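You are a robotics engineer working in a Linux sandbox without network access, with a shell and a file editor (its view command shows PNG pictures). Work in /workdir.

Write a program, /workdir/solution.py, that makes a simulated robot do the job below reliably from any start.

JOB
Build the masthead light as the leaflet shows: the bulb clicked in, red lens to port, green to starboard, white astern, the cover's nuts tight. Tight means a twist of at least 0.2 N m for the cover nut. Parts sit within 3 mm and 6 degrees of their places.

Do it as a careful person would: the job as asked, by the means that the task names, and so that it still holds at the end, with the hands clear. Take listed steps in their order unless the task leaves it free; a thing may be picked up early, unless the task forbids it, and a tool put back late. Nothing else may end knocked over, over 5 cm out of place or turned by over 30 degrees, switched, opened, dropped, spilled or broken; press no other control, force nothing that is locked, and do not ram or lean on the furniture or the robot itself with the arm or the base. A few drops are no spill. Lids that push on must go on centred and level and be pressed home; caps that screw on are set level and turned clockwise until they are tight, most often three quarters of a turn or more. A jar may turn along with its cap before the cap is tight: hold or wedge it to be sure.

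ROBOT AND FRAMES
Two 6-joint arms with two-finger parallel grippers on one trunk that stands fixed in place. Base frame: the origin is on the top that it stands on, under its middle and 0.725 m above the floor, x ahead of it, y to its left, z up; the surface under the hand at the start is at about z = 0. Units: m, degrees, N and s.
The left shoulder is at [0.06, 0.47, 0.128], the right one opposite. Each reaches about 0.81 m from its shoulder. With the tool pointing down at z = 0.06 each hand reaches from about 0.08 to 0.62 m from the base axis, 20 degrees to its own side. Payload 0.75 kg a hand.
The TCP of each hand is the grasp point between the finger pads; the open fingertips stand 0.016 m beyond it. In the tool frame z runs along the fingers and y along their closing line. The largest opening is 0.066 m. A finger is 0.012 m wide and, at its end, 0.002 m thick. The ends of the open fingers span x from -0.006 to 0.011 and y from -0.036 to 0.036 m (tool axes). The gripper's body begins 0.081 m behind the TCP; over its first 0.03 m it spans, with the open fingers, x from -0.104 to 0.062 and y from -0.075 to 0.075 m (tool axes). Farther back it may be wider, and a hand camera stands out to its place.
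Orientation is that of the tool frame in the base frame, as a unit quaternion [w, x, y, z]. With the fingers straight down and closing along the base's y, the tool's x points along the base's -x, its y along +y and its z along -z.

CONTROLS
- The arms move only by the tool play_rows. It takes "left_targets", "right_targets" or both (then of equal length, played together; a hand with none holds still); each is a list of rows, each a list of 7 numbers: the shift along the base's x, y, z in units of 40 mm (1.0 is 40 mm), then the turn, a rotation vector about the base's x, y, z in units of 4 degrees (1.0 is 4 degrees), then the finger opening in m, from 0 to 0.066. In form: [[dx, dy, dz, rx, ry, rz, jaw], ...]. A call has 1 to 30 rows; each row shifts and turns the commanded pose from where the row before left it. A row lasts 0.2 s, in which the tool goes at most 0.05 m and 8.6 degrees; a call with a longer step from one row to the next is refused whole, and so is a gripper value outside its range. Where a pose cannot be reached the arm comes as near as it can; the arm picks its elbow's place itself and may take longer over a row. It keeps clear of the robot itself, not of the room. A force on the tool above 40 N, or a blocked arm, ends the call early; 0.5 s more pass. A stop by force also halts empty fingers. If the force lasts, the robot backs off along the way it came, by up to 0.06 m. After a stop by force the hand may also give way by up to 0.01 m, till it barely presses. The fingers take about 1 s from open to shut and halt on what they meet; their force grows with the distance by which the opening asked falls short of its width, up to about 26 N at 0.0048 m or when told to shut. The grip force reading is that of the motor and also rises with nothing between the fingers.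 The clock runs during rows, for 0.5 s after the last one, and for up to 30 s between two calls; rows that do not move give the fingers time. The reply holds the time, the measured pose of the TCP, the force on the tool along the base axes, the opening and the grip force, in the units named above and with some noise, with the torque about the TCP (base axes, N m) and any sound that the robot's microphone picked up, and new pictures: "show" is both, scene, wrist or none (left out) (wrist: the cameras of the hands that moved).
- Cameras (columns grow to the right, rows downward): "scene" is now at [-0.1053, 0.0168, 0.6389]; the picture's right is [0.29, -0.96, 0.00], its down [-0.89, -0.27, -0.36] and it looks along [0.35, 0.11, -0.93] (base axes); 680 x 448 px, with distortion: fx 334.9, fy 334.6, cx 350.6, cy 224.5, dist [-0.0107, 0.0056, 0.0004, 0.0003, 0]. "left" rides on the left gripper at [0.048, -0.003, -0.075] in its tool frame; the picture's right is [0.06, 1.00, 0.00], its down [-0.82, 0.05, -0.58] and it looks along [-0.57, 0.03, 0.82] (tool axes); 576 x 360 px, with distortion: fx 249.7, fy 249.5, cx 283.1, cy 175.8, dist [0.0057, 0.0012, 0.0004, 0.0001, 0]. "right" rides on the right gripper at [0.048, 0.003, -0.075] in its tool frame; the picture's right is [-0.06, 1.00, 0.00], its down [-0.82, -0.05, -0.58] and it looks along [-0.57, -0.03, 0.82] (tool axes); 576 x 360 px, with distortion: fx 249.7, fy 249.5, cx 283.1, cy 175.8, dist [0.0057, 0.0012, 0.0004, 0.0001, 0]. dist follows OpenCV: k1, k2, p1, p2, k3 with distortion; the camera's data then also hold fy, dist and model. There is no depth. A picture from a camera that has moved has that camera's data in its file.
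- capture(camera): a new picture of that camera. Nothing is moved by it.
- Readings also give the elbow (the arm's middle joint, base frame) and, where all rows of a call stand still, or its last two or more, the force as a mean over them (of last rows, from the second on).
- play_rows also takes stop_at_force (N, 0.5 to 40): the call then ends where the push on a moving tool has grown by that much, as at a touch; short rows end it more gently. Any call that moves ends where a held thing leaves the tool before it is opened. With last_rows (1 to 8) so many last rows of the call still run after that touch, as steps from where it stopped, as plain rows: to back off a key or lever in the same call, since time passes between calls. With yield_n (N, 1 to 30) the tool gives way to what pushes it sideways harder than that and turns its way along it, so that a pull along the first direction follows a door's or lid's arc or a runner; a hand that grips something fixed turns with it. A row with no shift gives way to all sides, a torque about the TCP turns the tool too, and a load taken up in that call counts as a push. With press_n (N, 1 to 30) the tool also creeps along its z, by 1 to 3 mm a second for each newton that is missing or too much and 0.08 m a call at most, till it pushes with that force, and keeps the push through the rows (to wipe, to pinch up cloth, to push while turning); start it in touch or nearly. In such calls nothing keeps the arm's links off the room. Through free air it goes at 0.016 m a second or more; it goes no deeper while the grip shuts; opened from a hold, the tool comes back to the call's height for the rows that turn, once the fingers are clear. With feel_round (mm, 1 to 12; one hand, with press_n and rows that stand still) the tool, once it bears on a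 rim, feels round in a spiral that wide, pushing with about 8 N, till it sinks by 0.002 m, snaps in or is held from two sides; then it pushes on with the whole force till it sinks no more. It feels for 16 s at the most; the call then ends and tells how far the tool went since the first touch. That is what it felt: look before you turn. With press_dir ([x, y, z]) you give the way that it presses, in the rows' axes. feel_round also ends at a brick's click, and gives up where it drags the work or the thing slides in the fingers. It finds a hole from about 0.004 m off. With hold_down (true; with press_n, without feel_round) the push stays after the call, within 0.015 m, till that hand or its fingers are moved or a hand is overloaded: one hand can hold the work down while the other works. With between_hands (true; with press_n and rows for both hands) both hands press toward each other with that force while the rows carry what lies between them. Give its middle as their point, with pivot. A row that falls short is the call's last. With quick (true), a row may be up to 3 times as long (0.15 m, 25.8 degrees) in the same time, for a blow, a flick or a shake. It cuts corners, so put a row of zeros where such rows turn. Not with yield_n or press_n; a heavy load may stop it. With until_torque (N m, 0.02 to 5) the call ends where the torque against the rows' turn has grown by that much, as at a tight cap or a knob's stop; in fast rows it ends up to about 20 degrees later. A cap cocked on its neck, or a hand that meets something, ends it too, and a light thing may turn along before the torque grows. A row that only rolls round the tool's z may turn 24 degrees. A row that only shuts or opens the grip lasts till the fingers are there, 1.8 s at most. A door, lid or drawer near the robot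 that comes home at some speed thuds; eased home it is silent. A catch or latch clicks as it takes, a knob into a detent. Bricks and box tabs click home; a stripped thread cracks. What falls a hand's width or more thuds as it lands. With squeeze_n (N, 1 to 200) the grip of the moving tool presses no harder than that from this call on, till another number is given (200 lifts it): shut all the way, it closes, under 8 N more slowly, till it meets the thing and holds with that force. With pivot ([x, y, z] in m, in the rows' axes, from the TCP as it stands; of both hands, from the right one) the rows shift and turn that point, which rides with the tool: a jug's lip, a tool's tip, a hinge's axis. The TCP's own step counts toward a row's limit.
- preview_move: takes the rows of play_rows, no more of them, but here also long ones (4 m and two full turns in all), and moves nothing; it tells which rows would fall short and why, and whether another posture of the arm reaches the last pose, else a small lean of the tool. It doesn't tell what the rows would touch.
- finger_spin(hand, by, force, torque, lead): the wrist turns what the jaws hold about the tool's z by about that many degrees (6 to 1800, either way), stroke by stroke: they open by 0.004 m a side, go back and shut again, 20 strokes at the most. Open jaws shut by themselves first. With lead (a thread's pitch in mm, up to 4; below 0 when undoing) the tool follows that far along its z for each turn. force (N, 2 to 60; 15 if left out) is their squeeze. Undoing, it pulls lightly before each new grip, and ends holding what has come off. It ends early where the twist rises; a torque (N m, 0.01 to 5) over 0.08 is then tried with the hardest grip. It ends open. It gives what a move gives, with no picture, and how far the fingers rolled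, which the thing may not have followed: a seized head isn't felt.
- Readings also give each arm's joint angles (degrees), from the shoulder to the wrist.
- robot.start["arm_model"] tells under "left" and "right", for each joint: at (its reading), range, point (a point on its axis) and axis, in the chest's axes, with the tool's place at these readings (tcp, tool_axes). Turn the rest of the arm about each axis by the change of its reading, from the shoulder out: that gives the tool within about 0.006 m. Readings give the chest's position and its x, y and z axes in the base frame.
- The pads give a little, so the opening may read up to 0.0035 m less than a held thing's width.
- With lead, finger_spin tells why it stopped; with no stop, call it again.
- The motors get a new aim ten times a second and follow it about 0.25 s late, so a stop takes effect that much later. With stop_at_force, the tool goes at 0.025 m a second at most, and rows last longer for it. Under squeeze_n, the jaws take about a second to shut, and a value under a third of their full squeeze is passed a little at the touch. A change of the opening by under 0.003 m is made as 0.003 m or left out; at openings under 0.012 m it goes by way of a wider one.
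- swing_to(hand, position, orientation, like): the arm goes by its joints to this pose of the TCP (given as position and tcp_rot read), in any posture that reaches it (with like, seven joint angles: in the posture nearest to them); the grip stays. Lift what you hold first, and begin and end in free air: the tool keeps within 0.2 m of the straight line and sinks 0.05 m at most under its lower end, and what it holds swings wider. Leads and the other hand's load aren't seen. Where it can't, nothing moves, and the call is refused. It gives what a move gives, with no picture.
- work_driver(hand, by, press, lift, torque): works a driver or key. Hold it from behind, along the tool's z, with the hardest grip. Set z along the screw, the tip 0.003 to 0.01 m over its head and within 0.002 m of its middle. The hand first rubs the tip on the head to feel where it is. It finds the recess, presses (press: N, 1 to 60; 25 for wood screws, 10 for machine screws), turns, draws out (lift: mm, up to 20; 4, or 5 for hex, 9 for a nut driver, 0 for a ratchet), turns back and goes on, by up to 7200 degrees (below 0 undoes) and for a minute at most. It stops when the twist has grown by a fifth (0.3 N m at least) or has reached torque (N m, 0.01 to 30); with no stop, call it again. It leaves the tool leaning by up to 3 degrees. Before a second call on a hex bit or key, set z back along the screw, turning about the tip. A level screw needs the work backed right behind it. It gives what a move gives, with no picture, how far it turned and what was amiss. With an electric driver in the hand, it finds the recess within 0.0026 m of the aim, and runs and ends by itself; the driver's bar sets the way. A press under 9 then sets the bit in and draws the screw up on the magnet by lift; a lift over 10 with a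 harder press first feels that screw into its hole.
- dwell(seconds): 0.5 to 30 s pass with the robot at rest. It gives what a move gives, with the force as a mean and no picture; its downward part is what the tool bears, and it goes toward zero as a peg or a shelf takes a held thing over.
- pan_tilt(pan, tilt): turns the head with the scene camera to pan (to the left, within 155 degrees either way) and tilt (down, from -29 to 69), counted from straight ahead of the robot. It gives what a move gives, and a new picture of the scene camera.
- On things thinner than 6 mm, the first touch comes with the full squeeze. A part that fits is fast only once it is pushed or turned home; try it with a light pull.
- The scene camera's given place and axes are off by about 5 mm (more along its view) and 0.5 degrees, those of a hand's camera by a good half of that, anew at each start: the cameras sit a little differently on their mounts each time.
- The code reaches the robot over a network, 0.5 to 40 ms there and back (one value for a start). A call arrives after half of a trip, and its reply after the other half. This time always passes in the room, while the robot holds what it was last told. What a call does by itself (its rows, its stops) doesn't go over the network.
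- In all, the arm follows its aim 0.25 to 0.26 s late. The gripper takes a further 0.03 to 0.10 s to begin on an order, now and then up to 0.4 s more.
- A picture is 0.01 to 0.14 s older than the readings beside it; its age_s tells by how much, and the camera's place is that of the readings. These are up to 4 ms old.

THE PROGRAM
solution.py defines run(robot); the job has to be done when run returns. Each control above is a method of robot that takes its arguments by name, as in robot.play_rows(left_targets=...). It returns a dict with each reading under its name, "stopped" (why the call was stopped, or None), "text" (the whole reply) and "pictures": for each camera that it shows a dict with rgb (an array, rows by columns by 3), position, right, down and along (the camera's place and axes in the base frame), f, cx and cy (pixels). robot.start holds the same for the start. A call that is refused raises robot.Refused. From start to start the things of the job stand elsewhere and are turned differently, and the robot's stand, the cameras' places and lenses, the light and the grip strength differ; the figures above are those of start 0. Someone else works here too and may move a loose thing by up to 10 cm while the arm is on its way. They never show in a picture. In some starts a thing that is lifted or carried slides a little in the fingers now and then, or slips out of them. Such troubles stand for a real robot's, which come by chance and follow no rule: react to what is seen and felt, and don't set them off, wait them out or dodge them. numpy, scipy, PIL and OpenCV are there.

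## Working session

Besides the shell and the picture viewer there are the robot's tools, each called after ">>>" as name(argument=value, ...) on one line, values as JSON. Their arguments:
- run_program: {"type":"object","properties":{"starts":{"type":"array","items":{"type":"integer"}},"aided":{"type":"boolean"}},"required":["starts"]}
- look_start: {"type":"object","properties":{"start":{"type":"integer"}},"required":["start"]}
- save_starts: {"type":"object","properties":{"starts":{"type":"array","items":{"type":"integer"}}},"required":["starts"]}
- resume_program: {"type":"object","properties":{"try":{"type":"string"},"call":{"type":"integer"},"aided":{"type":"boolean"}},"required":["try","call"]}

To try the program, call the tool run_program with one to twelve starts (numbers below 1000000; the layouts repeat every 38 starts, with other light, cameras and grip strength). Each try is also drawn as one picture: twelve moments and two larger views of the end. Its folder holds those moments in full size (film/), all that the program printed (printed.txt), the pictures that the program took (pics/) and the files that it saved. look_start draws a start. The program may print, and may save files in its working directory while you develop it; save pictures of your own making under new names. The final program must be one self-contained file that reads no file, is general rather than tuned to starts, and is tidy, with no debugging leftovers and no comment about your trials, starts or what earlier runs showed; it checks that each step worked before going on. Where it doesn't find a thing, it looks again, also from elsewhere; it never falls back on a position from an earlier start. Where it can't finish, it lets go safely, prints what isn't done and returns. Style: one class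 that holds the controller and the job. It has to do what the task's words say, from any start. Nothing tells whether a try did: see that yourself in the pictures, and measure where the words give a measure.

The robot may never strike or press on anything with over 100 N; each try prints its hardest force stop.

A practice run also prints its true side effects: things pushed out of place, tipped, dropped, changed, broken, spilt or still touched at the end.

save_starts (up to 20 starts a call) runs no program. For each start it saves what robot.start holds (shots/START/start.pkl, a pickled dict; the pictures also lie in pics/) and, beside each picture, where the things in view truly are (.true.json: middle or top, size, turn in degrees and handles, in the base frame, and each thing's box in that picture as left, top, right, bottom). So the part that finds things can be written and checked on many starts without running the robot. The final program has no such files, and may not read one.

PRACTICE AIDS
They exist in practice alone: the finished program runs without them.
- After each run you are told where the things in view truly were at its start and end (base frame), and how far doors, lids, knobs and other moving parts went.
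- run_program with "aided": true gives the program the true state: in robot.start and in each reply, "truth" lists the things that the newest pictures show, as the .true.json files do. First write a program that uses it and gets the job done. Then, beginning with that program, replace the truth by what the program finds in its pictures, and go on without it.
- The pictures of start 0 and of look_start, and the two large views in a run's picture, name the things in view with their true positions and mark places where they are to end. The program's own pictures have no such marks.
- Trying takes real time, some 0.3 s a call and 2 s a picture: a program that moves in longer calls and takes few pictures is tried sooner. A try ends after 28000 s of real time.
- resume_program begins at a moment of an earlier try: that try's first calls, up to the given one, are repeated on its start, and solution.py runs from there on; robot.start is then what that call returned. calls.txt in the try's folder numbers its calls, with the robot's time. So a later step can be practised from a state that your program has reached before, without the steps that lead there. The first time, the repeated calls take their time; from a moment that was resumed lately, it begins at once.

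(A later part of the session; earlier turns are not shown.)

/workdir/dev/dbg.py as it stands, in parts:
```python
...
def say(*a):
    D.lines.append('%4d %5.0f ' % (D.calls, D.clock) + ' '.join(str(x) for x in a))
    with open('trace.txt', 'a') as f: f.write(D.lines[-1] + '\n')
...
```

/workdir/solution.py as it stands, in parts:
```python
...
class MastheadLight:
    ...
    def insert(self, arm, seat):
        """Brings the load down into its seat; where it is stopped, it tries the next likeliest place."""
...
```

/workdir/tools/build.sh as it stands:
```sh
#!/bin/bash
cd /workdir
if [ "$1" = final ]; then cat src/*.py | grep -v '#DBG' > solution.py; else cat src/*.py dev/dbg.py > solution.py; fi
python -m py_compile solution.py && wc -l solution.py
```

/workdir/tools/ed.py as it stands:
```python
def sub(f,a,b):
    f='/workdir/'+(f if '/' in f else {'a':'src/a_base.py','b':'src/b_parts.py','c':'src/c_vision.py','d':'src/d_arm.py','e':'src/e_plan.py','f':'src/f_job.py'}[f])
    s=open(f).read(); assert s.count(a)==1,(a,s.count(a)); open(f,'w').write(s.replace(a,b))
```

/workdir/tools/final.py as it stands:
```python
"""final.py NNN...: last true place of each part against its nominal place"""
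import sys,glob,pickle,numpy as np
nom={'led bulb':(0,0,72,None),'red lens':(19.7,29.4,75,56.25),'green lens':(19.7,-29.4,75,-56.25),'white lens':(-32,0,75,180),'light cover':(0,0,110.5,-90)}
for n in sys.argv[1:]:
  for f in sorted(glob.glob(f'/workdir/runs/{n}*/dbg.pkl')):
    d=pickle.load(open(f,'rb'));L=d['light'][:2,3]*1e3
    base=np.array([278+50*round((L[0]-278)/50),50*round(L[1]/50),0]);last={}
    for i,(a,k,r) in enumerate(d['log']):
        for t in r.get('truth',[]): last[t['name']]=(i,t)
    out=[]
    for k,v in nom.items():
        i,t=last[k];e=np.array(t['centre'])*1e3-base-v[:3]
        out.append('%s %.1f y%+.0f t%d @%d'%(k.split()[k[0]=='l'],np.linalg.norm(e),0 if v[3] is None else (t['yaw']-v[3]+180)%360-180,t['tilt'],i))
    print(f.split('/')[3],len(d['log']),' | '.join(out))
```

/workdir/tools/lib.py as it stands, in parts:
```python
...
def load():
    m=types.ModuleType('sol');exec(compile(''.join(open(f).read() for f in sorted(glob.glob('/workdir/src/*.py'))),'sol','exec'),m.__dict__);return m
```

View /workdir/view/m.png

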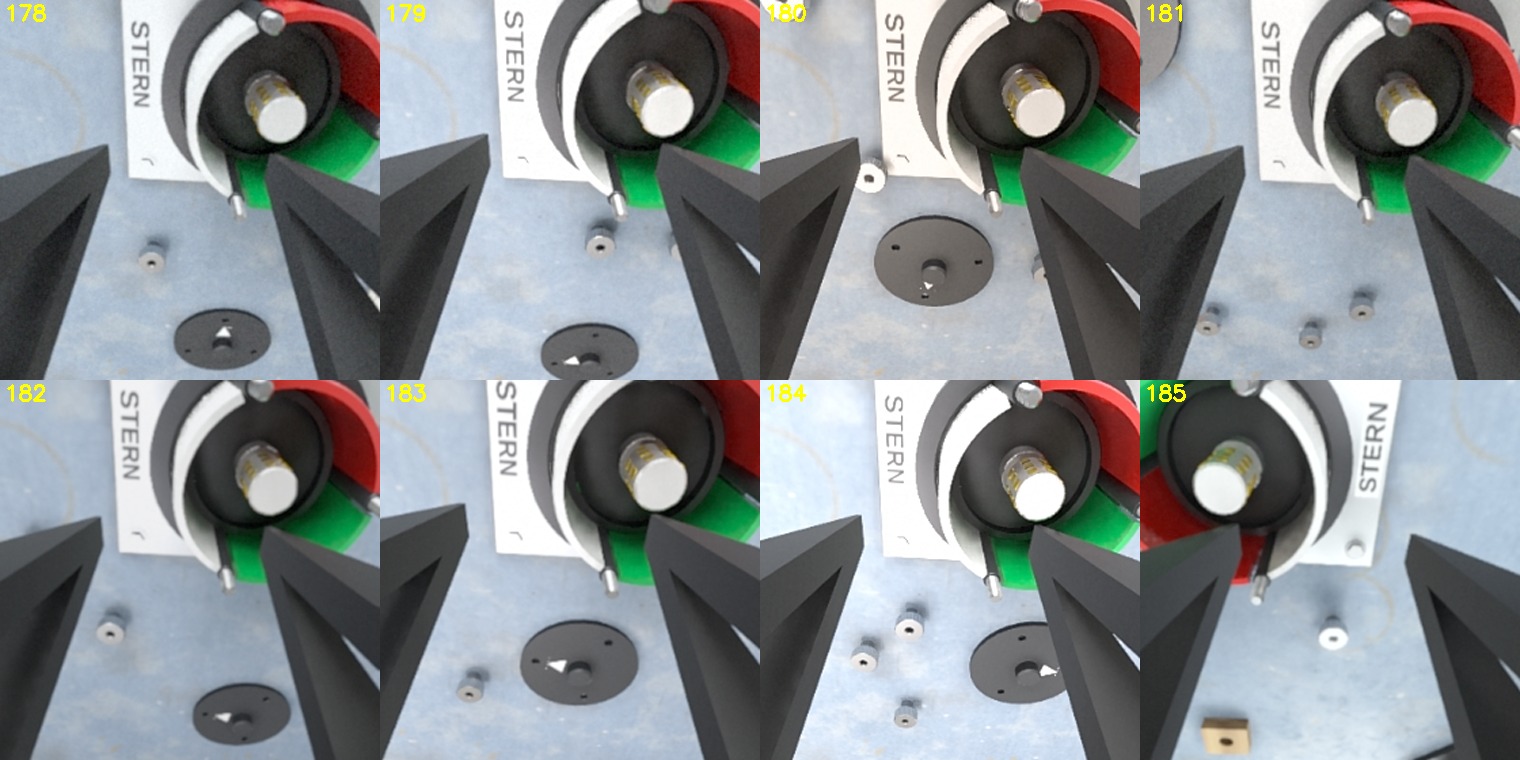

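View /workdir/runs/050_start185/film.png

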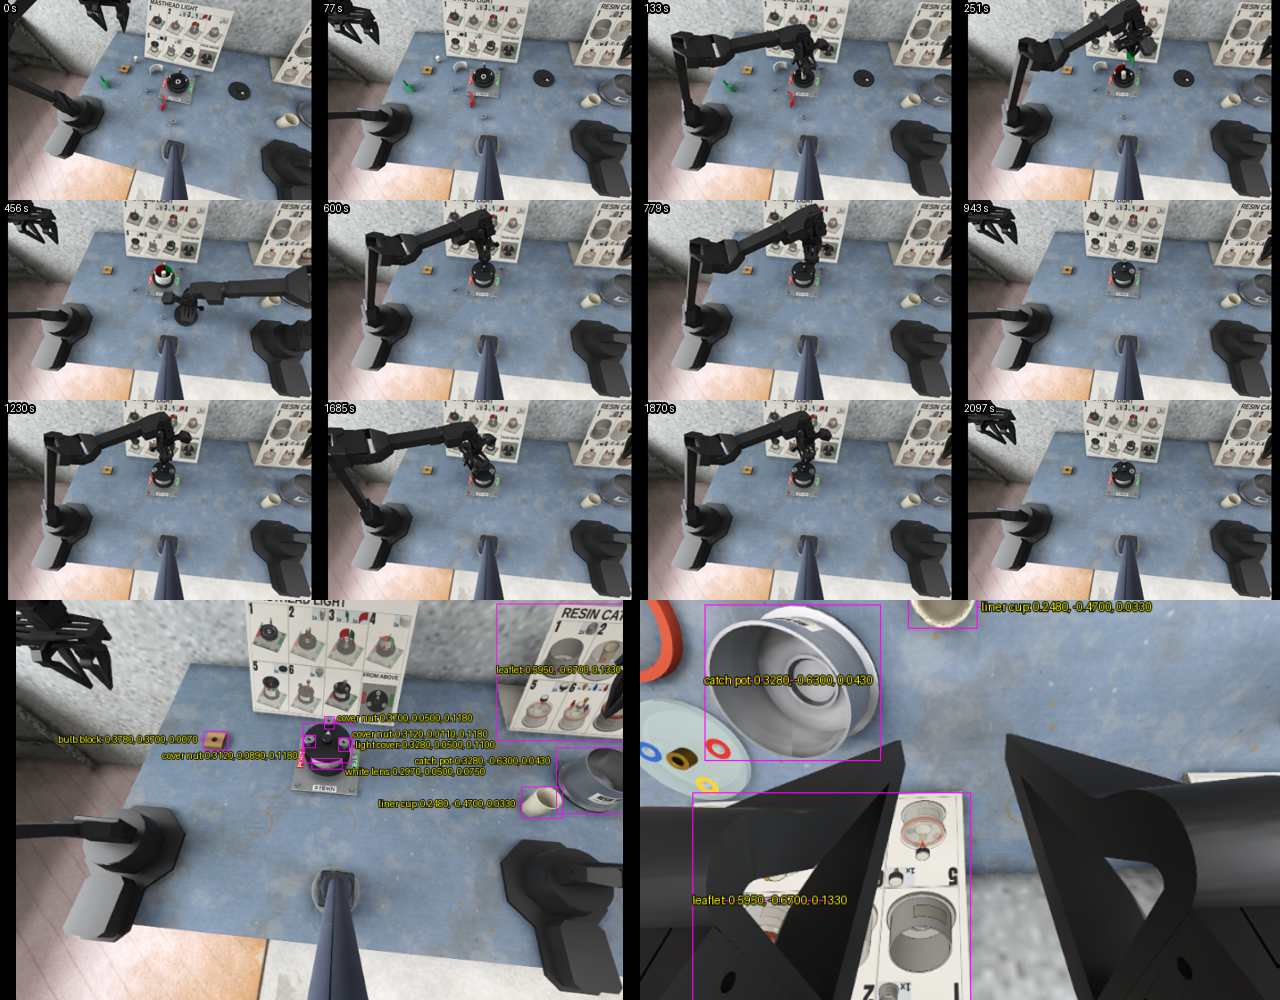

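```bash
cd /workdir; awk '$2>940 && $2<1950' runs/050_start185/calls.txt | awk '{k=substr($4,1,2); if(k==p){n++} else {if(p!="")printf "%s%s ", p, (n>1?"x"n:""); if(k=="ca")printf "[%d %ds]",$1,$2; p=k;n=1}}'; echo; python - <<'E'
import glob,json,numpy as np
fs=sorted(glob.glob('/workdir/runs/050_start185/pics/*.json'),key=lambda f:int(f.split('/')[-1].split('_')[0]))
for f in fs[-36:]:
    j=json.load(open(f));print(f.split('/')[-1],np.round(np.array(j['position'])*1e3,1),np.round(j['along'],3))
E
```

```text
pl sw [640 943s]ca pr pl sw pl [645 952s]ca pl [647 954s]ca plx4 [652 960s]ca plx4 sw pl [659 972s]ca plx8 sw plx7 sw [677 993s]ca pr plx2 sw pl [683 1003s]ca plx3 [687 1007s]ca plx5 [693 1015s]ca plx4 sw [699 1026s]ca pl [701 1028s]ca plx13 sw plx11 sw plx8 sw plx14 sw plx7 sw plx13 sw plx9 sw plx6 sw [791 1163s]ca plx3 sw plx5 sw plx9 sw plx7 sw plx8 sw plx7 sw plx10 sw plx11 sw plx14 sw plx10 sw plx8 sw plx9 sw plx10 sw plx4 sw plx6 sw plx8 sw plx8 sw plx14 sw plx8 sw plx11 sw plx11 sw plx8 sw plx7 sw plx12 sw plx8 sw plx15 sw plx10 sw plx7 sw plx4 sw plx5 sw plx9 sw plx10 sw plx8 sw plx9 sw plx7 sw plx8 sw plx8 sw plx7 sw plx8 sw plx7 sw plx9 sw plx4 sw plx5 sw plx7 sw plx12 sw plx10 sw plx8 sw plx12 sw plx9 sw plx12 sw plx9 sw plx10 sw plx8 sw plx4 sw plx5 sw plx14 sw plx14 sw plx8 sw plx4 sw plx5 sw 
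363_left.json [201.2 -83.  166.5] [-0.503  0.204 -0.84 ]
366_left.json [203.6 -83.8 126.9] [-0.496  0.218 -0.841]
371_left.json [203.8 -83.8  99.3] [-0.501  0.216 -0.838]
377_left.json [365.3  81.4 262.7] [-0.399 -0.33  -0.855]
379_left.json [366.8  80.5 221.6] [-0.422 -0.308 -0.852]
396_left.json [367.9  80.6 202.4] [-0.425 -0.314 -0.849]
406_left.json [367.9  83.1 236.4] [-0.393 -0.329 -0.858]
411_scene.json [-95.5   5.6 644.9] [ 0.452  0.04  -0.891]
419_left.json [128.6  77.9 164.9] [ 0.168 -0.524 -0.835]
422_left.json [125.9  79.2 124.8] [ 0.155 -0.517 -0.842]
428_left.json [125.2  79.8  97.2] [ 0.154 -0.53  -0.834]
435_left.json [380.    1.9 259. ] [-0.08   0.628 -0.774]
437_left.json [380.7   1.9 213. ] [-0.073  0.628 -0.775]
528_left.json [382.1   1.4 231. ] [-0.071  0.62  -0.782]
533_scene.json [-95.5   5.6 644.9] [ 0.452  0.04  -0.891]
539_left.json [228.7 213.2 163.4] [ 0.572 -0.13  -0.81 ]
546_left.json [226.1 226.7 162.8] [ 0.571 -0.133 -0.81 ]
551_scene.json [-95.5   5.6 644.9] [ 0.452  0.04  -0.891]
557_left.json [227.2 287.3 164.2] [ 0.474 -0.303 -0.826]
560_left.json [225.6 289.6 125.7] [ 0.454 -0.304 -0.837]
565_left.json [225.2 290.5  98.2] [ 0.457 -0.318 -0.831]
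571_left.json [315.3 -35.  256.8] [ 0.011  0.629 -0.777]
576_left.json [315.2 -36.2 212.7] [ 0.025  0.631 -0.775]
681_left.json [315.6 -37.3 228.4] [ 0.01   0.625 -0.78 ]
686_scene.json [-95.5   5.6 644.9] [ 0.452  0.04  -0.891]
691_right.json [398.7  -8.5 165.5] [ 0.434 -0.402 -0.806]
693_right.json [398.8  -8.5 124.2] [ 0.431 -0.403 -0.808]
698_right.json [399.6  -8.   96.7] [ 0.432 -0.407 -0.804]
705_right.json [128.3 -23.3 163.4] [ 0.137  0.552 -0.822]
724_scene.json [-95.5   5.6 644.9] [ 0.452  0.04  -0.891]
730_left.json [135.8  75.1 164.2] [ 0.167 -0.524 -0.835]
734_left.json [134.   75.2 122.6] [ 0.162 -0.523 -0.837]
740_left.json [133.2  76.1  95.8] [ 0.155 -0.523 -0.838]
746_left.json [319.5  42.6 257.7] [-0.033  0.626 -0.779]
748_left.json [320.   41.3 214.1] [-0.027  0.623 -0.781]
841_left.json [318.2  42.  229.1] [-0.029  0.625 -0.78 ]
```

```bash
cd /workdir; for d in runs/0[3-4]*; do [ -f $d/trace.txt ] && grep -q twist $d/trace.txt && echo "$(grep twist $d/trace.txt | sed 's/.*\] //' | awk '{s+=$1;n++} END{printf "%.1f n=%d", s/n, n}') $d"; done | sort -n | awk '{printf "%s %s %s | ", $1,$2,substr($3,6)} END{print ""}'; awk '$2>1900' runs/050_start185/calls.txt | awk '{k=substr($4,1,2); if(k==p){n++} else {if(p!="")printf "%s%s ", p, (n>1?"x"n:""); p=k;n=1}}'
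```

```text
21.1 n=22 038_start126 | 22.0 n=19 041_start109 | 22.9 n=18 035_start85 | 23.0 n=14 042_start154 | 23.9 n=12 038_start93 | 23.9 n=25 032_start7 | 25.0 n=14 039_start103 | 25.0 n=18 035_start78 | 25.0 n=19 041_start135 | 25.0 n=31 041_start133 | 25.0 n=34 043_start133 | 25.1 n=35 035_start77 | 25.9 n=16 043_start162 | 26.0 n=17 039_start98 | 26.0 n=17 043_start160 | 26.0 n=24 033_start67 | 26.2 n=13 035_start112 | 26.9 n=13 038_start92 | 27.0 n=14 044_start168 | 27.0 n=16 039_start102 | 27.0 n=19 035_start76 | 27.9 n=14 043_start163 | 28.0 n=17 042_start148 | 28.1 n=14 038_start95 | 28.1 n=16 034_start56 | 28.9 n=14 040_start111 | 28.9 n=15 040_start106 | 29.0 n=12 032_start34 | 29.0 n=12 043_start159 | 29.1 n=13 033_start69 | 29.1 n=16 032_start12 | 30.0 n=13 034_start75 | 30.1 n=15 041_start144 | 30.1 n=16 038_start94 | 31.1 n=13 037_start88 | 31.9 n=13 040_start107 | 32.0 n=12 041_start150 | 32.0 n=15 042_start156 | 32.1 n=12 039_start100 | 32.1 n=13 038_start90 | 32.8 n=12 034_start45 | 32.9 n=12 032_start23 | 32.9 n=12 033_start70 | 32.9 n=12 033_start71 | 32.9 n=12 034_start55 | 32.9 n=12 035_start81 | 32.9 n=12 043_start157 | 32.9 n=12 043_start158 | 32.9 n=12 044_start165 | 32.9 n=12 044_start171 | 32.9 n=13 035_start80 | 32.9 n=13 039_start101 | 32.9 n=14 039_start97 | 32.9 n=15 034_start57 | 32.9 n=15 038_start91 | 32.9 n=22 043_start161 | 33.0 n=12 032_start20 | 33.0 n=12 032_start22 | 33.0 n=12 033_start63 | 33.0 n=12 038_start89 | 33.0 n=12 040_start108 | 33.0 n=12 041_start142 | 33.0 n=12 042_start151 | 33.0 n=12 044_start164 | 33.0 n=12 044_start169 | 33.0 n=13 040_start110 | 33.0 n=13 042_start155 | 33.0 n=14 035_start79 | 33.0 n=14 040_start104 | 33.0 n=14 042_start157 | 33.0 n=15 033_start64 | 33.0 n=16 034_start44 | 33.1 n=12 032_start24 |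 33.1 n=12 033_start65 | 33.1 n=12 034_start73 | 33.1 n=12 039_start99 | 33.1 n=12 041_start151 | 33.1 n=12 044_start167 | 33.1 n=13 040_start105 | 33.1 n=14 042_start152 | 33.1 n=14 042_start153 | 33.1 n=14 044_start166 | 33.2 n=12 033_start68 | 33.2 n=13 039_start96 | 
sw plx14 sw plx8 sw plx4 sw plx5 sw plx7 sw plx10 sw plx11 sw plx8 sw plx7 sw plx7 sw plx9 sw plx10 sw plx8 sw plx7 sw plx9 sw plx4 
```

```bash
cd /workdir; for r in 038_start126 043_start133 035_start77; do echo $r; grep "twist\|tight " runs/$r/trace.txt | cut -c12-120 | awk '{ if($1=="twist") printf "%s:%s ", $2,$3; else print "  ",$0}'; done; python - <<'E'
import pickle
L=pickle.load(open('/workdir/runs/043_start133/dbg.pkl','rb'))['log']
k=0
for i,(n,kw,r) in enumerate(L):
    if kw.get('until_torque',0)>0.2:
        k+=1
        if k<16: print(i,round(kw['until_torque'],2),L[i-1][2]['left_ft_torque'][2],r['left_ft_torque'][2],r['left_grip_width'],r['left_joint angles'][6],(r['stopped'] or '')[:150])
E
```

```text
038_start126
0:-20 1:5 2:5    tight 2 T [321, 100, 118] y-60.0 t0 foot 0.107
0:-19 0:-20 0:-19 1:-0 2:-7    tight 2 T [262, 61, 118] y-11.0 t0 foot 0.107
1:-12 2:-9    tight 2 T [262, 139, 118] y106.0 t0 foot 0.107
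0:-20 1:2 1:-19 2:-0    tight 2 T [320, 100, 118] y-62.0 t0 foot 0.107
0:-18 0:-19 0:-19 0:-19 1:-4 2:-2    tight 2 T [262, 61, 118] y-16.0 t0 foot 0.107
1:-9 2:-12    tight 2 T [262, 139, 118] y104.0 t0 foot 0.107
043_start133
0:-19 0:-18 0:-19 0:-19 0:-19 0:-19 1:8 1:-19 2:7    tight 2 T [321, 100, 118] y93.0 t0 foot 0.106
0:-19 0:-19 1:6 1:-19 2:-16    tight 2 T [262, 61, 118] y142.0 t0 foot 0.107
0:-19 0:-19 0:-19 0:-18 0:-19 1:9 2:6    tight 2 T [262, 139, 118] y-27.0 t0 foot 0.107
1:5 2:3    tight 2 T [321, 100, 118] y92.0 t0 foot 0.106
0:-18 0:-18 0:-18 1:2 2:2    tight 2 T [262, 61, 118] y139.0 t0 foot 0.107
0:-19 0:-19 0:-19 0:-19 1:5 2:6    tight 2 T [262, 139, 118] y-30.0 t0 foot 0.107
035_start77
0:-18 0:-18 1:-5 1:-19 2:-6    tight 2 T [421, 100, 118] y-119.0 t0 foot 0.107
0:-18 0:-18 0:-19 0:-19 0:-19 0:-20 1:6 1:-18 1:-18 2:5    tight 2 T [362, 61, 118] y64.0 t0 foot 0.107
0:-19 0:-19 0:-18 1:4 1:-20 1:-19 2:6    tight 2 T [362, 139, 118] y-138.0 t0 foot 0.107
0:-19 1:-7 2:-9    tight 2 T [420, 100, 118] y-120.0 t0 foot 0.107
1:3 1:-19 1:-18 1:-20 1:-18 2:-3    tight 2 T [362, 61, 118] y60.0 t0 foot 0.107
1:5 1:-19 1:-19 2:4    tight 2 T [362, 139, 118] y-140.0 t0 foot 0.107
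721 0.28 0.04 0.19 0.0232 -18.6 
730 0.28 -0.02 0.28 0.0236 -18.3 
740 0.28 0.09 0.27 0.0232 -18.7 
749 0.28 0.04 0.29 0.0232 -18.6 
758 0.28 -0.01 0.18 0.0234 -18.8 
766 0.28 -0.05 0.14 0.0234 -19.2 
775 0.28 0.0 -0.01 0.0236 7.4 stopped in row 4 (left hand): the torque grew by the amount asked; the commanded pose is now the measured one
785 0.28 0.03 0.15 0.0232 -18.7 
793 0.28 -0.03 0.0 0.0236 7.4 stopped in row 4 (left hand): the torque grew by the amount asked; the commanded pose is now the measured one
812 0.28 0.06 0.16 0.0232 -19.0 
821 0.28 0.01 0.1 0.0232 -19.4 
833 0.28 0.01 -0.01 0.0236 5.7 stopped in row 5 (left hand): the torque grew by the amount asked; the commanded pose is now the measured one
843 0.28 -0.03 0.07 0.0232 -19.1 
851 0.28 -0.01 -0.07 0.0229 -16.3 stopped in row 12 (left hand): the torque grew by the amount asked; the commanded pose is now the measured one
870 0.28 0.06 0.23 0.0236 -18.7 
```

```bash
cd /workdir; python - <<'E'
import sys;sys.path.insert(0,'tools')
from ed import sub
sub('f','''        """Twists a nut, each time with a fresh grip, till it has twice withstood the torque."""
''','''        """Twists a nut, each time with a fresh grip, till it has twice withstood the torque.

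        A weak grip slips before the full margin is reached, so the margin shrinks.
        """
''')
sub('f','for margin in [0.08] * 9 + [0.04] * 6:','for margin in [0.08] * 6 + [0.05] * 4 + [0.02] * 4 + [0.0] * 4:')
sub('f','''        return held > 0
''','''        if not held:
            raise RuntimeError("the twist stays too low")
        return True
''')
E
tools/build.sh; sed -n '/def tighten/,/return True/p' solution.py
```

```text
1537 solution.py
    def tighten(self, seat):
        """Twists a nut, each time with a fresh grip, till it has twice withstood the torque.

        A weak grip slips before the full margin is reached, so the margin shrinks.
        """
        arm, place, held = self.arms[0], (self.light.pose @ seat)[:3, 3], 0
        arm.jaw = NUT.opening
        self.travel(arm, pointing_down(arm, place + 0.05 * UP))
        self.settle(arm, pointing_down(arm, place + 0.045 * UP), 3)
        for margin in [0.08] * 6 + [0.05] * 4 + [0.02] * 4 + [0.0] * 4:
            self.regrip_nut(arm, place, -15 * DEG)
            held += not self.roll(arm, 20 * DEG, 3 * DEG, until_torque=TIGHT + margin)
            say('  twist', held, '%.0f' % (arm.joints[5] / DEG), (self.tool(arm)[:3, 3] - place) / MM, self.reply[arm.side + '_grip_force'], (self.reply['stopped'] or '')[28:60])  #DBG
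            if held == 2:
                break
        self.release(arm, NUT.opening)
        self.capture(arm); say('tight', held, truth(Record(kind=NUT, pose=shift(*place))))  #DBG
        if not held:
            raise RuntimeError("the twist stays too low")
        return True
```

>>> run_program(starts=[185,186,187,188,189,190,191,192], aided=true)

```text
start 185: the program ran to its end; ended at 1873 s after 1367 calls; force stops 0; side effects: none; picture: runs/051_start185/film.png
truly, at the start (base frame, m): red lens middle [0.208, 0.095, 0.025], turned -84.0 degrees; green lens middle [0.252, 0.431, 0.025], turned 145.0 degrees; white lens middle [0.408, 0.189, 0.025], turned 30.0 degrees; light cover middle [0.39, -0.276, 0.01], turned 141.0 degrees; led bulb middle [0.449, 0.321, 0.022], turned -9.0 degrees; cover nut middle [0.131, 0.03, 0.012], turned 3.0 degrees; cover nut middle [0.269, 0.196, 0.012], turned -142.0 degrees; cover nut middle [0.434, -0.041, 0.012], turned 89.0 degrees; liner cup middle [0.248, -0.47, 0.033], turned -90.0 degrees; catch pot middle [0.328, -0.63, 0.043], turned -90.0 degrees; bulb block middle [0.378, 0.37, 0.007], turned -90.0 degrees; leaflet middle [0.595, -0.67, 0.133], turned -90.0 degrees; leaflet middle [0.586, 0.076, 0.133], turned -93.0 degrees
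truly, at the end (base frame, m): red lens middle [0.348, 0.079, 0.075], turned 56.0 degrees; white lens middle [0.296, 0.051, 0.075], turned 180.0 degrees; light cover middle [0.328, 0.05, 0.11], turned -90.0 degrees; cover nut middle [0.371, 0.05, 0.118], turned 106.0 degrees; cover nut middle [0.312, 0.011, 0.118], turned -103.0 degrees; cover nut middle [0.312, 0.089, 0.118], turned -44.0 degrees; liner cup middle [0.248, -0.47, 0.033], turned -90.0 degrees; bulb block middle [0.378, 0.37, 0.007], turned -90.0 degrees; catch pot middle [0.328, -0.63, 0.043], turned -90.0 degrees; leaflet middle [0.595, -0.67, 0.133], turned -90.0 degrees
The masthead light is built.

start 186: the program ran to its end; ended at 1418 s after 1047 calls; force stops 0; side effects: none; picture: runs/051_start186/film.png
truly, at the start (base frame, m): red lens middle [0.228, 0.258, 0.025], turned -153.0 degrees; green lens middle [0.416, 0.276, 0.025], turned 85.0 degrees; white lens middle [0.182, -0.013, 0.025], turned -109.0 degrees; light cover middle [0.135, 0.118, 0.01], turned 6.0 degrees; led bulb middle [0.452, 0.075, 0.022], turned -35.0 degrees; cover nut middle [0.324, -0.173, 0.012], turned 125.0 degrees; cover nut middle [0.432, -0.033, 0.012], turned 115.0 degrees; cover nut middle [0.414, -0.137, 0.012], turned 151.0 degrees; bulb block middle [0.378, 0.37, 0.007], turned -90.0 degrees; leaflet middle [0.593, 0.102, 0.133], turned -90.0 degrees
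truly, at the end (base frame, m): white lens middle [0.296, 0.051, 0.075], turned -179.0 degrees; light cover middle [0.328, 0.05, 0.11], turned -90.0 degrees; cover nut middle [0.37, 0.05, 0.118], turned 77.0 degrees; cover nut middle [0.312, 0.089, 0.118], turned 119.0 degrees; cover nut middle [0.312, 0.011, 0.118], turned -79.0 degrees; liner cup middle [0.248, -0.47, 0.033], turned -90.0 degrees; bulb block middle [0.378, 0.37, 0.007], turned -90.0 degrees; catch pot middle [0.328, -0.63, 0.043], turned -90.0 degrees; leaflet middle [0.595, -0.67, 0.133], turned -90.0 degrees
Trying to fit the nut: the nut is not where it was seen.
The masthead light is built.

start 187: the program ran to its end; ended at 1327 s after 961 calls; force stops 0; side effects: none; picture: runs/051_start187/film.png
truly, at the start (base frame, m): red lens middle [0.248, 0.195, 0.025], turned -123.0 degrees; green lens middle [0.146, 0.263, 0.025], turned -151.0 degrees; white lens middle [0.265, 0.392, 0.025], turned 1.0 degrees; light cover middle [0.284, -0.214, 0.01], turned -145.0 degrees; led bulb middle [0.431, 0.23, 0.022], turned 67.0 degrees; cover nut middle [0.127, 0.035, 0.012], turned -65.0 degrees; cover nut middle [0.194, -0.019, 0.012], turned -19.0 degrees; cover nut middle [0.418, -0.196, 0.012], turned 152.0 degrees; liner cup middle [0.248, -0.47, 0.033], turned -90.0 degrees; catch pot middle [0.328, -0.63, 0.043], turned -90.0 degrees; bulb block middle [0.378, 0.37, 0.007], turned -90.0 degrees; leaflet middle [0.595, -0.67, 0.133], turned -90.0 degrees
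truly, at the end (base frame, m): white lens middle [0.297, 0.049, 0.075], turned 180.0 degrees; light cover middle [0.328, 0.049, 0.11], turned -90.0 degrees; cover nut middle [0.371, 0.05, 0.118], turned -143.0 degrees; cover nut middle [0.312, 0.011, 0.118], turned -162.0 degrees; cover nut middle [0.312, 0.089, 0.118], turned 130.0 degrees; liner cup middle [0.248, -0.47, 0.033], turned -90.0 degrees; bulb block middle [0.378, 0.37, 0.007], turned -90.0 degrees; catch pot middle [0.328, -0.63, 0.043], turned -90.0 degrees; leaflet middle [0.595, -0.67, 0.133], turned -90.0 degrees
The masthead light is built.

start 188: the program ran to its end; ended at 1676 s after 1161 calls; force stops 0; side effects: none; picture: runs/051_start188/film.png
truly, at the start (base frame, m): red lens middle [0.21, 0.027, 0.025], turned -104.0 degrees; green lens middle [0.219, 0.096, 0.025], turned 129.0 degrees; white lens middle [0.362, 0.262, 0.025], turned -48.0 degrees; light cover middle [0.425, -0.191, 0.01], turned 38.0 degrees; led bulb middle [0.396, 0.176, 0.01], turned 0.0 degrees; cover nut middle [0.447, -0.053, 0.012], turned 114.0 degrees; cover nut middle [0.505, 0.006, 0.012], turned 37.0 degrees; cover nut middle [0.141, -0.131, 0.012], turned -102.0 degrees; bulb block middle [0.428, 0.37, 0.007], turned -90.0 degrees; leaflet middle [0.64, 0.123, 0.133], turned -92.0 degrees
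truly, at the end (base frame, m): white lens middle [0.346, 0.049, 0.075], turned 180.0 degrees; light cover middle [0.378, 0.051, 0.11], turned -91.0 degrees; cover nut middle [0.362, 0.011, 0.118], turned 55.0 degrees; cover nut middle [0.362, 0.089, 0.118], turned -31.0 degrees; cover nut middle [0.421, 0.05, 0.118], turned 40.0 degrees; liner cup middle [0.298, -0.47, 0.033], turned -90.0 degrees; bulb block middle [0.428, 0.37, 0.007], turned -90.0 degrees; catch pot middle [0.378, -0.63, 0.043], turned -90.0 degrees; leaflet middle [0.645, -0.67, 0.133], turned -90.0 degrees; rim seal middle [0.298, -0.83, 0.007], turned -90.0 degrees
Trying to fit the nut: stopped in row 4 (left hand): the held thing left the tool; the commanded pose is now the measured one.
The masthead light is built.

start 189: the program ran to its end; ended at 1498 s after 1064 calls; force stops 0; side effects: none; picture: runs/051_start189/film.png
truly, at the start (base frame, m): red lens middle [0.189, 0.399, 0.025], turned 96.0 degrees; green lens middle [0.362, 0.293, 0.025], turned 158.0 degrees; white lens middle [0.497, 0.085, 0.025], turned 31.0 degrees; light cover middle [0.152, 0.077, 0.01], turned 34.0 degrees; led bulb middle [0.334, 0.196, 0.022], turned 38.0 degrees; cover nut middle [0.417, 0.268, 0.012], turned -20.0 degrees; cover nut middle [0.429, 0.005, 0.012], turned -165.0 degrees; cover nut middle [0.319, -0.091, 0.012], turned -10.0 degrees; liner cup middle [0.298, -0.42, 0.033], turned -90.0 degrees; catch pot middle [0.378, -0.58, 0.043], turned -90.0 degrees; bulb block middle [0.428, 0.42, 0.007], turned -90.0 degrees; leaflet middle [0.651, 0.159, 0.133], turned -91.0 degrees; leaflet middle [0.645, -0.62, 0.133], turned -90.0 degrees; rim seal middle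 [0.298, -0.78, 0.007], turned -90.0 degrees
truly, at the end (base frame, m): white lens middle [0.346, 0.1, 0.075], turned 180.0 degrees; light cover middle [0.378, 0.099, 0.11], turned -90.0 degrees; cover nut middle [0.362, 0.061, 0.118], turned -139.0 degrees; cover nut middle [0.362, 0.139, 0.118], turned 126.0 degrees; cover nut middle [0.421, 0.1, 0.118], turned -79.0 degrees; liner cup middle [0.298, -0.42, 0.033], turned -90.0 degrees; catch pot middle [0.378, -0.58, 0.043], turned -90.0 degrees; bulb block middle [0.428, 0.42, 0.007], turned -90.0 degrees; rim seal middle [0.298, -0.78, 0.007], turned -90.0 degrees; leaflet middle [0.645, -0.62, 0.133], turned -90.0 degrees; pot lid middle [0.463, -0.78, 0.017], turned -90.0 degrees
Trying to fit the red lens: something is in the left hand's way.
The masthead light is built.

start 190: the program ran to its end; ended at 1334 s after 981 calls; force stops 0; side effects: none; picture: runs/051_start190/film.png
truly, at the start (base frame, m): red lens middle [0.094, 0.069, 0.025], turned 27.0 degrees; green lens middle [0.064, 0.22, 0.025], turned 53.0 degrees; white lens middle [0.244, 0.399, 0.025], turned 102.0 degrees; light cover middle [0.406, -0.097, 0.01], turned -91.0 degrees; led bulb middle [0.242, 0.307, 0.022], turned 91.0 degrees; cover nut middle [0.242, -0.129, 0.012], turned -42.0 degrees; cover nut middle [0.197, -0.256, 0.012], turned -164.0 degrees; cover nut middle [0.258, -0.065, 0.012], turned 110.0 degrees; liner cup middle [0.198, -0.42, 0.033], turned -90.0 degrees; catch pot middle [0.278, -0.58, 0.043], turned -90.0 degrees; leaflet middle [0.495, 0.232, 0.133], turned -90.0 degrees; leaflet middle [0.545, -0.62, 0.133], turned -90.0 degrees; bulb block middle [0.328, 0.42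, 0.007], turned -90.0 degrees; pot lid middle [0.363, -0.78, 0.017], turned -90.0 degrees
truly, at the end (base frame, m): white lens middle [0.247, 0.1, 0.075], turned 180.0 degrees; light cover middle [0.278, 0.1, 0.11], turned -90.0 degrees; cover nut middle [0.262, 0.061, 0.118], turned -97.0 degrees; cover nut middle [0.262, 0.139, 0.118], turned 146.0 degrees; cover nut middle [0.32, 0.1, 0.118], turned 33.0 degrees; liner cup middle [0.198, -0.42, 0.033], turned -90.0 degrees; bulb block middle [0.328, 0.42, 0.007], turned -90.0 degrees; catch pot middle [0.278, -0.58, 0.043], turned -90.0 degrees; leaflet middle [0.545, -0.62, 0.133], turned -90.0 degrees; leaflet middle [0.495, 0.232, 0.133], turned -90.0 degrees; pot lid middle [0.363, -0.78, 0.017], turned -90.0 degrees; rim seal middle [0.198, -0.78, 0.007], turned -90.0 degrees
The masthead light is built.

start 191: the program ran to its end; ended at 1483 s after 1061 calls; force stops 0; side effects: none; picture: runs/051_start191/film.png
truly, at the start (base frame, m): red lens middle [0.238, 0.504, 0.025], turned 73.0 degrees; green lens middle [0.477, 0.24, 0.025], turned 87.0 degrees; white lens middle [0.349, 0.253, 0.025], turned -180.0 degrees; light cover middle [0.45, -0.134, 0.01], turned 20.0 degrees; led bulb middle [0.452, 0.286, 0.022], turned 39.0 degrees; cover nut middle [0.219, 0.124, 0.012], turned -40.0 degrees; cover nut middle [0.179, -0.078, 0.012], turned 145.0 degrees; cover nut middle [0.192, 0.075, 0.012], turned -88.0 degrees; liner cup middle [0.298, -0.42, 0.033], turned -90.0 degrees; bulb block middle [0.428, 0.42, 0.007], turned -90.0 degrees; catch pot middle [0.378, -0.58, 0.043], turned -90.0 degrees; leaflet middle [0.645, -0.62, 0.133], turned -90.0 degrees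; rim seal middle [0.298, -0.78, 0.007], turned -90.0 degrees
truly, at the end (base frame, m): white lens middle [0.347, 0.101, 0.075], turned -180.0 degrees; light cover middle [0.378, 0.1, 0.11], turned -90.0 degrees; cover nut middle [0.362, 0.139, 0.118], turned -154.0 degrees; cover nut middle [0.421, 0.1, 0.118], turned 72.0 degrees; cover nut middle [0.362, 0.061, 0.118], turned -147.0 degrees; liner cup middle [0.298, -0.42, 0.033], turned -90.0 degrees; catch pot middle [0.378, -0.58, 0.043], turned -90.0 degrees; bulb block middle [0.428, 0.42, 0.007], turned -90.0 degrees; leaflet middle [0.645, -0.62, 0.133], turned -90.0 degrees; rim seal middle [0.298, -0.78, 0.007], turned -90.0 degrees; pot lid middle [0.463, -0.78, 0.017], turned -90.0 degrees
Trying to fit the bulb: the bulb is not where it was seen.
The masthead light is built.

start 192: the program ran to its end; ended at 1541 s after 1117 calls; force stops 0; side effects: none; picture: runs/051_start192/film.png
truly, at the start (base frame, m): red lens middle [0.406, 0.222, 0.025], turned -125.0 degrees; green lens middle [0.31, 0.424, 0.025], turned -20.0 degrees; white lens middle [0.171, 0.27, 0.025], turned 157.0 degrees; light cover middle [0.43, -0.157, 0.01], turned 30.0 degrees; led bulb middle [0.145, 0.027, 0.022], turned -95.0 degrees; cover nut middle [0.131, -0.161, 0.012], turned -81.0 degrees; cover nut middle [0.14, 0.098, 0.012], turned 169.0 degrees; cover nut middle [0.444, -0.023, 0.012], turned 121.0 degrees; liner cup middle [0.248, -0.47, 0.033], turned -90.0 degrees; catch pot middle [0.328, -0.63, 0.043], turned -90.0 degrees; bulb block middle [0.378, 0.37, 0.007], turned -90.0 degrees; leaflet middle [0.595, -0.67, 0.133], turned -90.0 degrees; leaflet middle [0.574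, 0.183, 0.133], turned -90.0 degrees
truly, at the end (base frame, m): red lens middle [0.348, 0.079, 0.075], turned 56.0 degrees; white lens middle [0.296, 0.048, 0.075], turned -180.0 degrees; light cover middle [0.328, 0.049, 0.11], turned -90.0 degrees; cover nut middle [0.312, 0.089, 0.118], turned 25.0 degrees; cover nut middle [0.371, 0.05, 0.118], turned 94.0 degrees; cover nut middle [0.312, 0.011, 0.118], turned 32.0 degrees; liner cup middle [0.248, -0.47, 0.033], turned -90.0 degrees; bulb block middle [0.378, 0.37, 0.007], turned -90.0 degrees; catch pot middle [0.328, -0.63, 0.043], turned -90.0 degrees; leaflet middle [0.595, -0.67, 0.133], turned -90.0 degrees; leaflet middle [0.574, 0.183, 0.133], turned -90.0 degrees
Trying to fit the cover: stopped in row 5 (right hand): the held thing left the tool; the commanded pose is now the measured one.
Trying to fit the nut: stopped in row 6 (right hand): the held thing left the tool; the commanded pose is now the measured one.
The masthead light is built.
```

```bash
cd /workdir; python tools/final.py 051; tools/build.sh final; for d in runs/051*; do echo "$d $(grep twist $d/trace.txt | sed 's/.*\] //' | awk '{s+=$1;n++} END{printf "%.1f n=%d", s/n, n}')"; done; grep "twist\|tight " runs/051_start185/trace.txt | cut -c12-120 | awk '{ if($1=="twist") printf "%s:%s ", $2,$3; else print "  ",$0}'
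```

```text
051_start185 1367 bulb 0.0 y+0 t0 @394 | red 0.5 y-0 t0 @1366 | green 0.9 y+0 t0 @394 | white 1.0 y+0 t0 @1366 | cover 0.5 y+0 t0 @1366
051_start186 1047 bulb 0.0 y+0 t0 @312 | red 0.5 y-0 t0 @294 | green 1.4 y-1 t0 @393 | white 1.0 y+1 t0 @1046 | cover 0.5 y+0 t0 @1046
051_start187 961 bulb 0.0 y+0 t0 @377 | red 1.4 y-0 t0 @893 | green 0.7 y+0 t0 @377 | white 1.4 y+0 t0 @960 | cover 1.1 y+0 t0 @960
051_start188 1161 bulb 0.0 y+0 t0 @469 | red 1.4 y-0 t0 @824 | green 1.6 y-1 t0 @858 | white 1.0 y+0 t0 @1160 | cover 1.1 y-1 t0 @1160
051_start189 1064 bulb 0.0 y+0 t0 @464 | red 1.4 y-0 t0 @604 | green 0.5 y-1 t0 @723 | white 0.0 y+0 t0 @1063 | cover 1.1 y+0 t0 @1063
051_start190 981 bulb 0.0 y+0 t0 @378 | red 0.5 y-0 t0 @378 | green 0.9 y+0 t0 @980 | white 1.0 y+0 t0 @980 | cover 0.5 y+0 t0 @980
051_start191 1061 bulb 0.0 y+0 t0 @402 | red 1.4 y-0 t0 @402 | green 1.4 y+0 t0 @402 | white 1.4 y+0 t0 @1060 | cover 0.5 y+0 t0 @1060
051_start192 1117 bulb 0.0 y+0 t0 @486 | red 0.5 y-0 t0 @1116 | green 0.8 y-1 t0 @802 | white 2.0 y+0 t0 @1116 | cover 1.1 y+0 t0 @1116
1464 solution.py
runs/051_start185 23.0 n=47
runs/051_start186 31.1 n=14
runs/051_start187 33.1 n=13
runs/051_start188 33.0 n=13
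runs/051_start189 33.1 n=15
runs/051_start190 32.9 n=14
runs/051_start191 24.1 n=25
runs/051_start192 29.8 n=12
0:-19 0:-19 0:-18 1:2 1:-19 1:-19 2:-0    tight 2 T [371, 50, 118] y115.0 t0 foot 0.106
0:-19 0:-18 0:-19 1:10 1:-19 1:-20 2:6    tight 2 T [312, 11, 118] y-95.0 t0 foot 0.106
0:-19 0:-18 0:-19 1:-7 1:-18 1:-18 2:-3    tight 2 T [312, 89, 118] y-40.0 t0 foot 0.106
0:-19 0:-19 0:-19 0:-19 0:-19 0:-19 0:-19 0:-18 0:-18 1:-0 2:-10    tight 2 T [371, 50, 118] y106.0 t0 foot 0.106
0:-18 0:-19 0:-18 0:-18 0:-18 0:-18 0:-19 1:-13 2:-3    tight 2 T [312, 11, 118] y-103.0 t0 foot 0.106
0:-19 0:-18 1:-6 1:-19 1:-19 2:-8    tight 2 T [312, 89, 118] y-44.0 t0 foot 0.106
```

```bash
cd /workdir; grep -n -B12 -A14 "blocked" runs/051_start189/trace.txt | cut -c1-220; grep -h HEARD runs/051*/trace.txt | cut -c12-80 | sed 's/[0-9.]*//g' | sort | uniq -c; grep -B6 -A3 blocked runs/042_start157/trace.txt | cut -c1-200
```

```text
52- 113   156 settle [0.3] [ 0.2   0.2  -0.1  -0.01 -0.01 -0.41] sag [0.04 0.1  0.48]
53- 118   161 seated support 0.61 [ 0.47 -0.46  0.    0.    0.    0.  ] T [378, 100, 72] y49.0 t0 foot 0.05
54- 123   167 stock cover [(0.91, 0, [148.0, 74.0])]
55- 123   167 stock red lens [(0.86, 0, [186.0, 400.0])]
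56- 123   167 stock green lens [(0.77, 0, [352.0, 290.0])]
57- 123   167 stock white lens [(0.54, 0, [498.0, 80.0])]
58- 123   167 stock nut [(0.81, 0, [312.0, -96.0]), (0.79, 0, [422.0, -0.0]), (0.63, 0, [410.0, 262.0]), (0.56, 0, [-64.0, 146.0])]
59- 124   167 leg red lens left cost 0.27 grasp (188.2 400.2 44.0 y-176.0 t180.0) stop None
60- 128   180 inspect red lens score 0.86 support 0.78 (184.4 401.2 0.0 y95.0 t0.0) T [189, 399, 25] y96.0 t0 foot 0.0
61- 130   183 settle [2.6, 0.5] [ 0.05  0.29 -0.44  0.24 -0.38 -0.4 ] sag [-0.24  0.13  0.26]
62- 131   183 inspect red lens score 0.86 support 0.79 (185.0 401.3 0.0 y95.1 t0.0) T [189, 399, 25] y96.0 t0 foot 0.0
63- 132   187 settle [0.3] [ 0.27  0.15 -0.12 -0.01 -0.01 -0.2 ] sag [-0.17  0.09  0.27]
64: 135   190 blocked [6.5, 6.4] [ 0.34  0.18 -6.26 -0.05  0.01 -0.27]
65- 135   190 MISHAP something is in the left hand's way []
66- 140   195 stock cover [(0.91, 0, [148.0, 74.0])]
67- 140   195 stock red lens [(0.86, 0, [186.0, 400.0])]
68- 140   195 stock green lens [(0.77, 0, [352.0, 290.0])]
69- 140   195 stock white lens [(0.56, 0, [498.0, 80.0])]
70- 140   195 stock nut [(0.8, 0, [312.0, -96.0]), (0.8, 0, [422.0, -0.0]), (0.65, 0, [410.0, 262.0]), (0.57, 0, [-66.0, 146.0])]
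71- 141   195 leg red lens left cost 2.56 grasp (208.3 395.5 44.0 y156.0 t180.0) stop (130.0 -58.0 0.0 y30.0 t0.0)
72- 145   209 inspect red lens score 0.81 support 0.63 (178.8 399.9 0.0 y105.7 t0.0) T [189, 399, 25] y96.0 t0 foot 0.0
73- 146   212 settle [1.6] [-0.32 -0.65 -1.44  0.13  0.35  0.53] sag [-0.15 -0.36  0.39]
74- 147   212 inspect red lens score 0.84 support 0.60 (185.2 401.5 0.0 y94.5 t0.0) T [189, 399, 25] y96.0 t0 foot 0.0
75- 148   215 settle [0.9] [-0.57  0.15  0.65  0.02  0.03 -0.21] sag [-0.18 -0.21  0.4 ]
76- 150   217 settle [0.7, 0.5] [-0.02  0.41  0.27 -0.11 -0.16 -0.22] sag [ 0.01 -0.2   0.33]
77- 152   220 grip 0.0032 [ 0.04  0.38 -0.2   0.04 -0.19  0.11]
78- 153   220 load support 0.69 0.69 [ 3.19 -1.08  0.12 -1.09  0.05 -3.36] (182.4 401.1 -0.1 y97.8 t1.0) T [188, 399, 25] y93.0 t0 foot 0.0
      8 HEARD snap
      1 HEARD thud
 352   462   lower [-4.78 -2.12 10.49  0.23  0.18 -0.59] want 9.0 [-3.2, 1.4, 3.0] 
 353   462   lower [-4.58 -3.32  8.79  0.23  0.18 -0.67] want 6.0 [-2.6, 0.9, 4.2] 
 354   463   lower [-4.48 -3.31  7.39  0.31  0.26 -0.66] want 3.0 [-4.2, 3.3, 6.6] 
 355   464   lower [-4.36 -3.32  7.32  0.05  0.48 -0.74] want 0.0 [-7.1, 7.5, 10.2] 
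 355   464   bears [-4.36 -3.32  7.32] want 0.0 [-7.1, 7.5, 10.2] T [343, 93, 83] y-175.0 t0 foot 0.058
 357   465 load support 0.76 0.76 [ 1.31 -0.04 -0.17  0.39  0.27  1.51] (339.5 100.2 61.4 y177.6 t1.4) T [342, 96, 86] y-174.0 t0 foot 0.061
 360   469 blocked [5.6, 6.3] [ 4.38  4.28 -0.3   0.26  0.59  0.95]
 360   469 MISHAP something is in the left hand's way []
 367   477 load support 0.74 0.74 [-1.5   0.01 -0.03 -0.46 -0.05 -2.21] (135.8 3.7 49.9 y-177.7 t0.7) T [137, 3, 75] y-172.0 t2 foot 0.049
 369   480 settle [1.2, 0.6] [-0.59 -0.04 -0.01  0.04 -0.07  0.1 ] sag [-0.09 -0.    0.4 ]
```

```bash
cd /workdir; tools/build.sh final; awk 'length>120' solution.py; grep -c "DBG\|say(\|truth\|open(" solution.py; cp solution.py final_052.py; cp -r src src_052
```

```text
1464 solution.py
0
```

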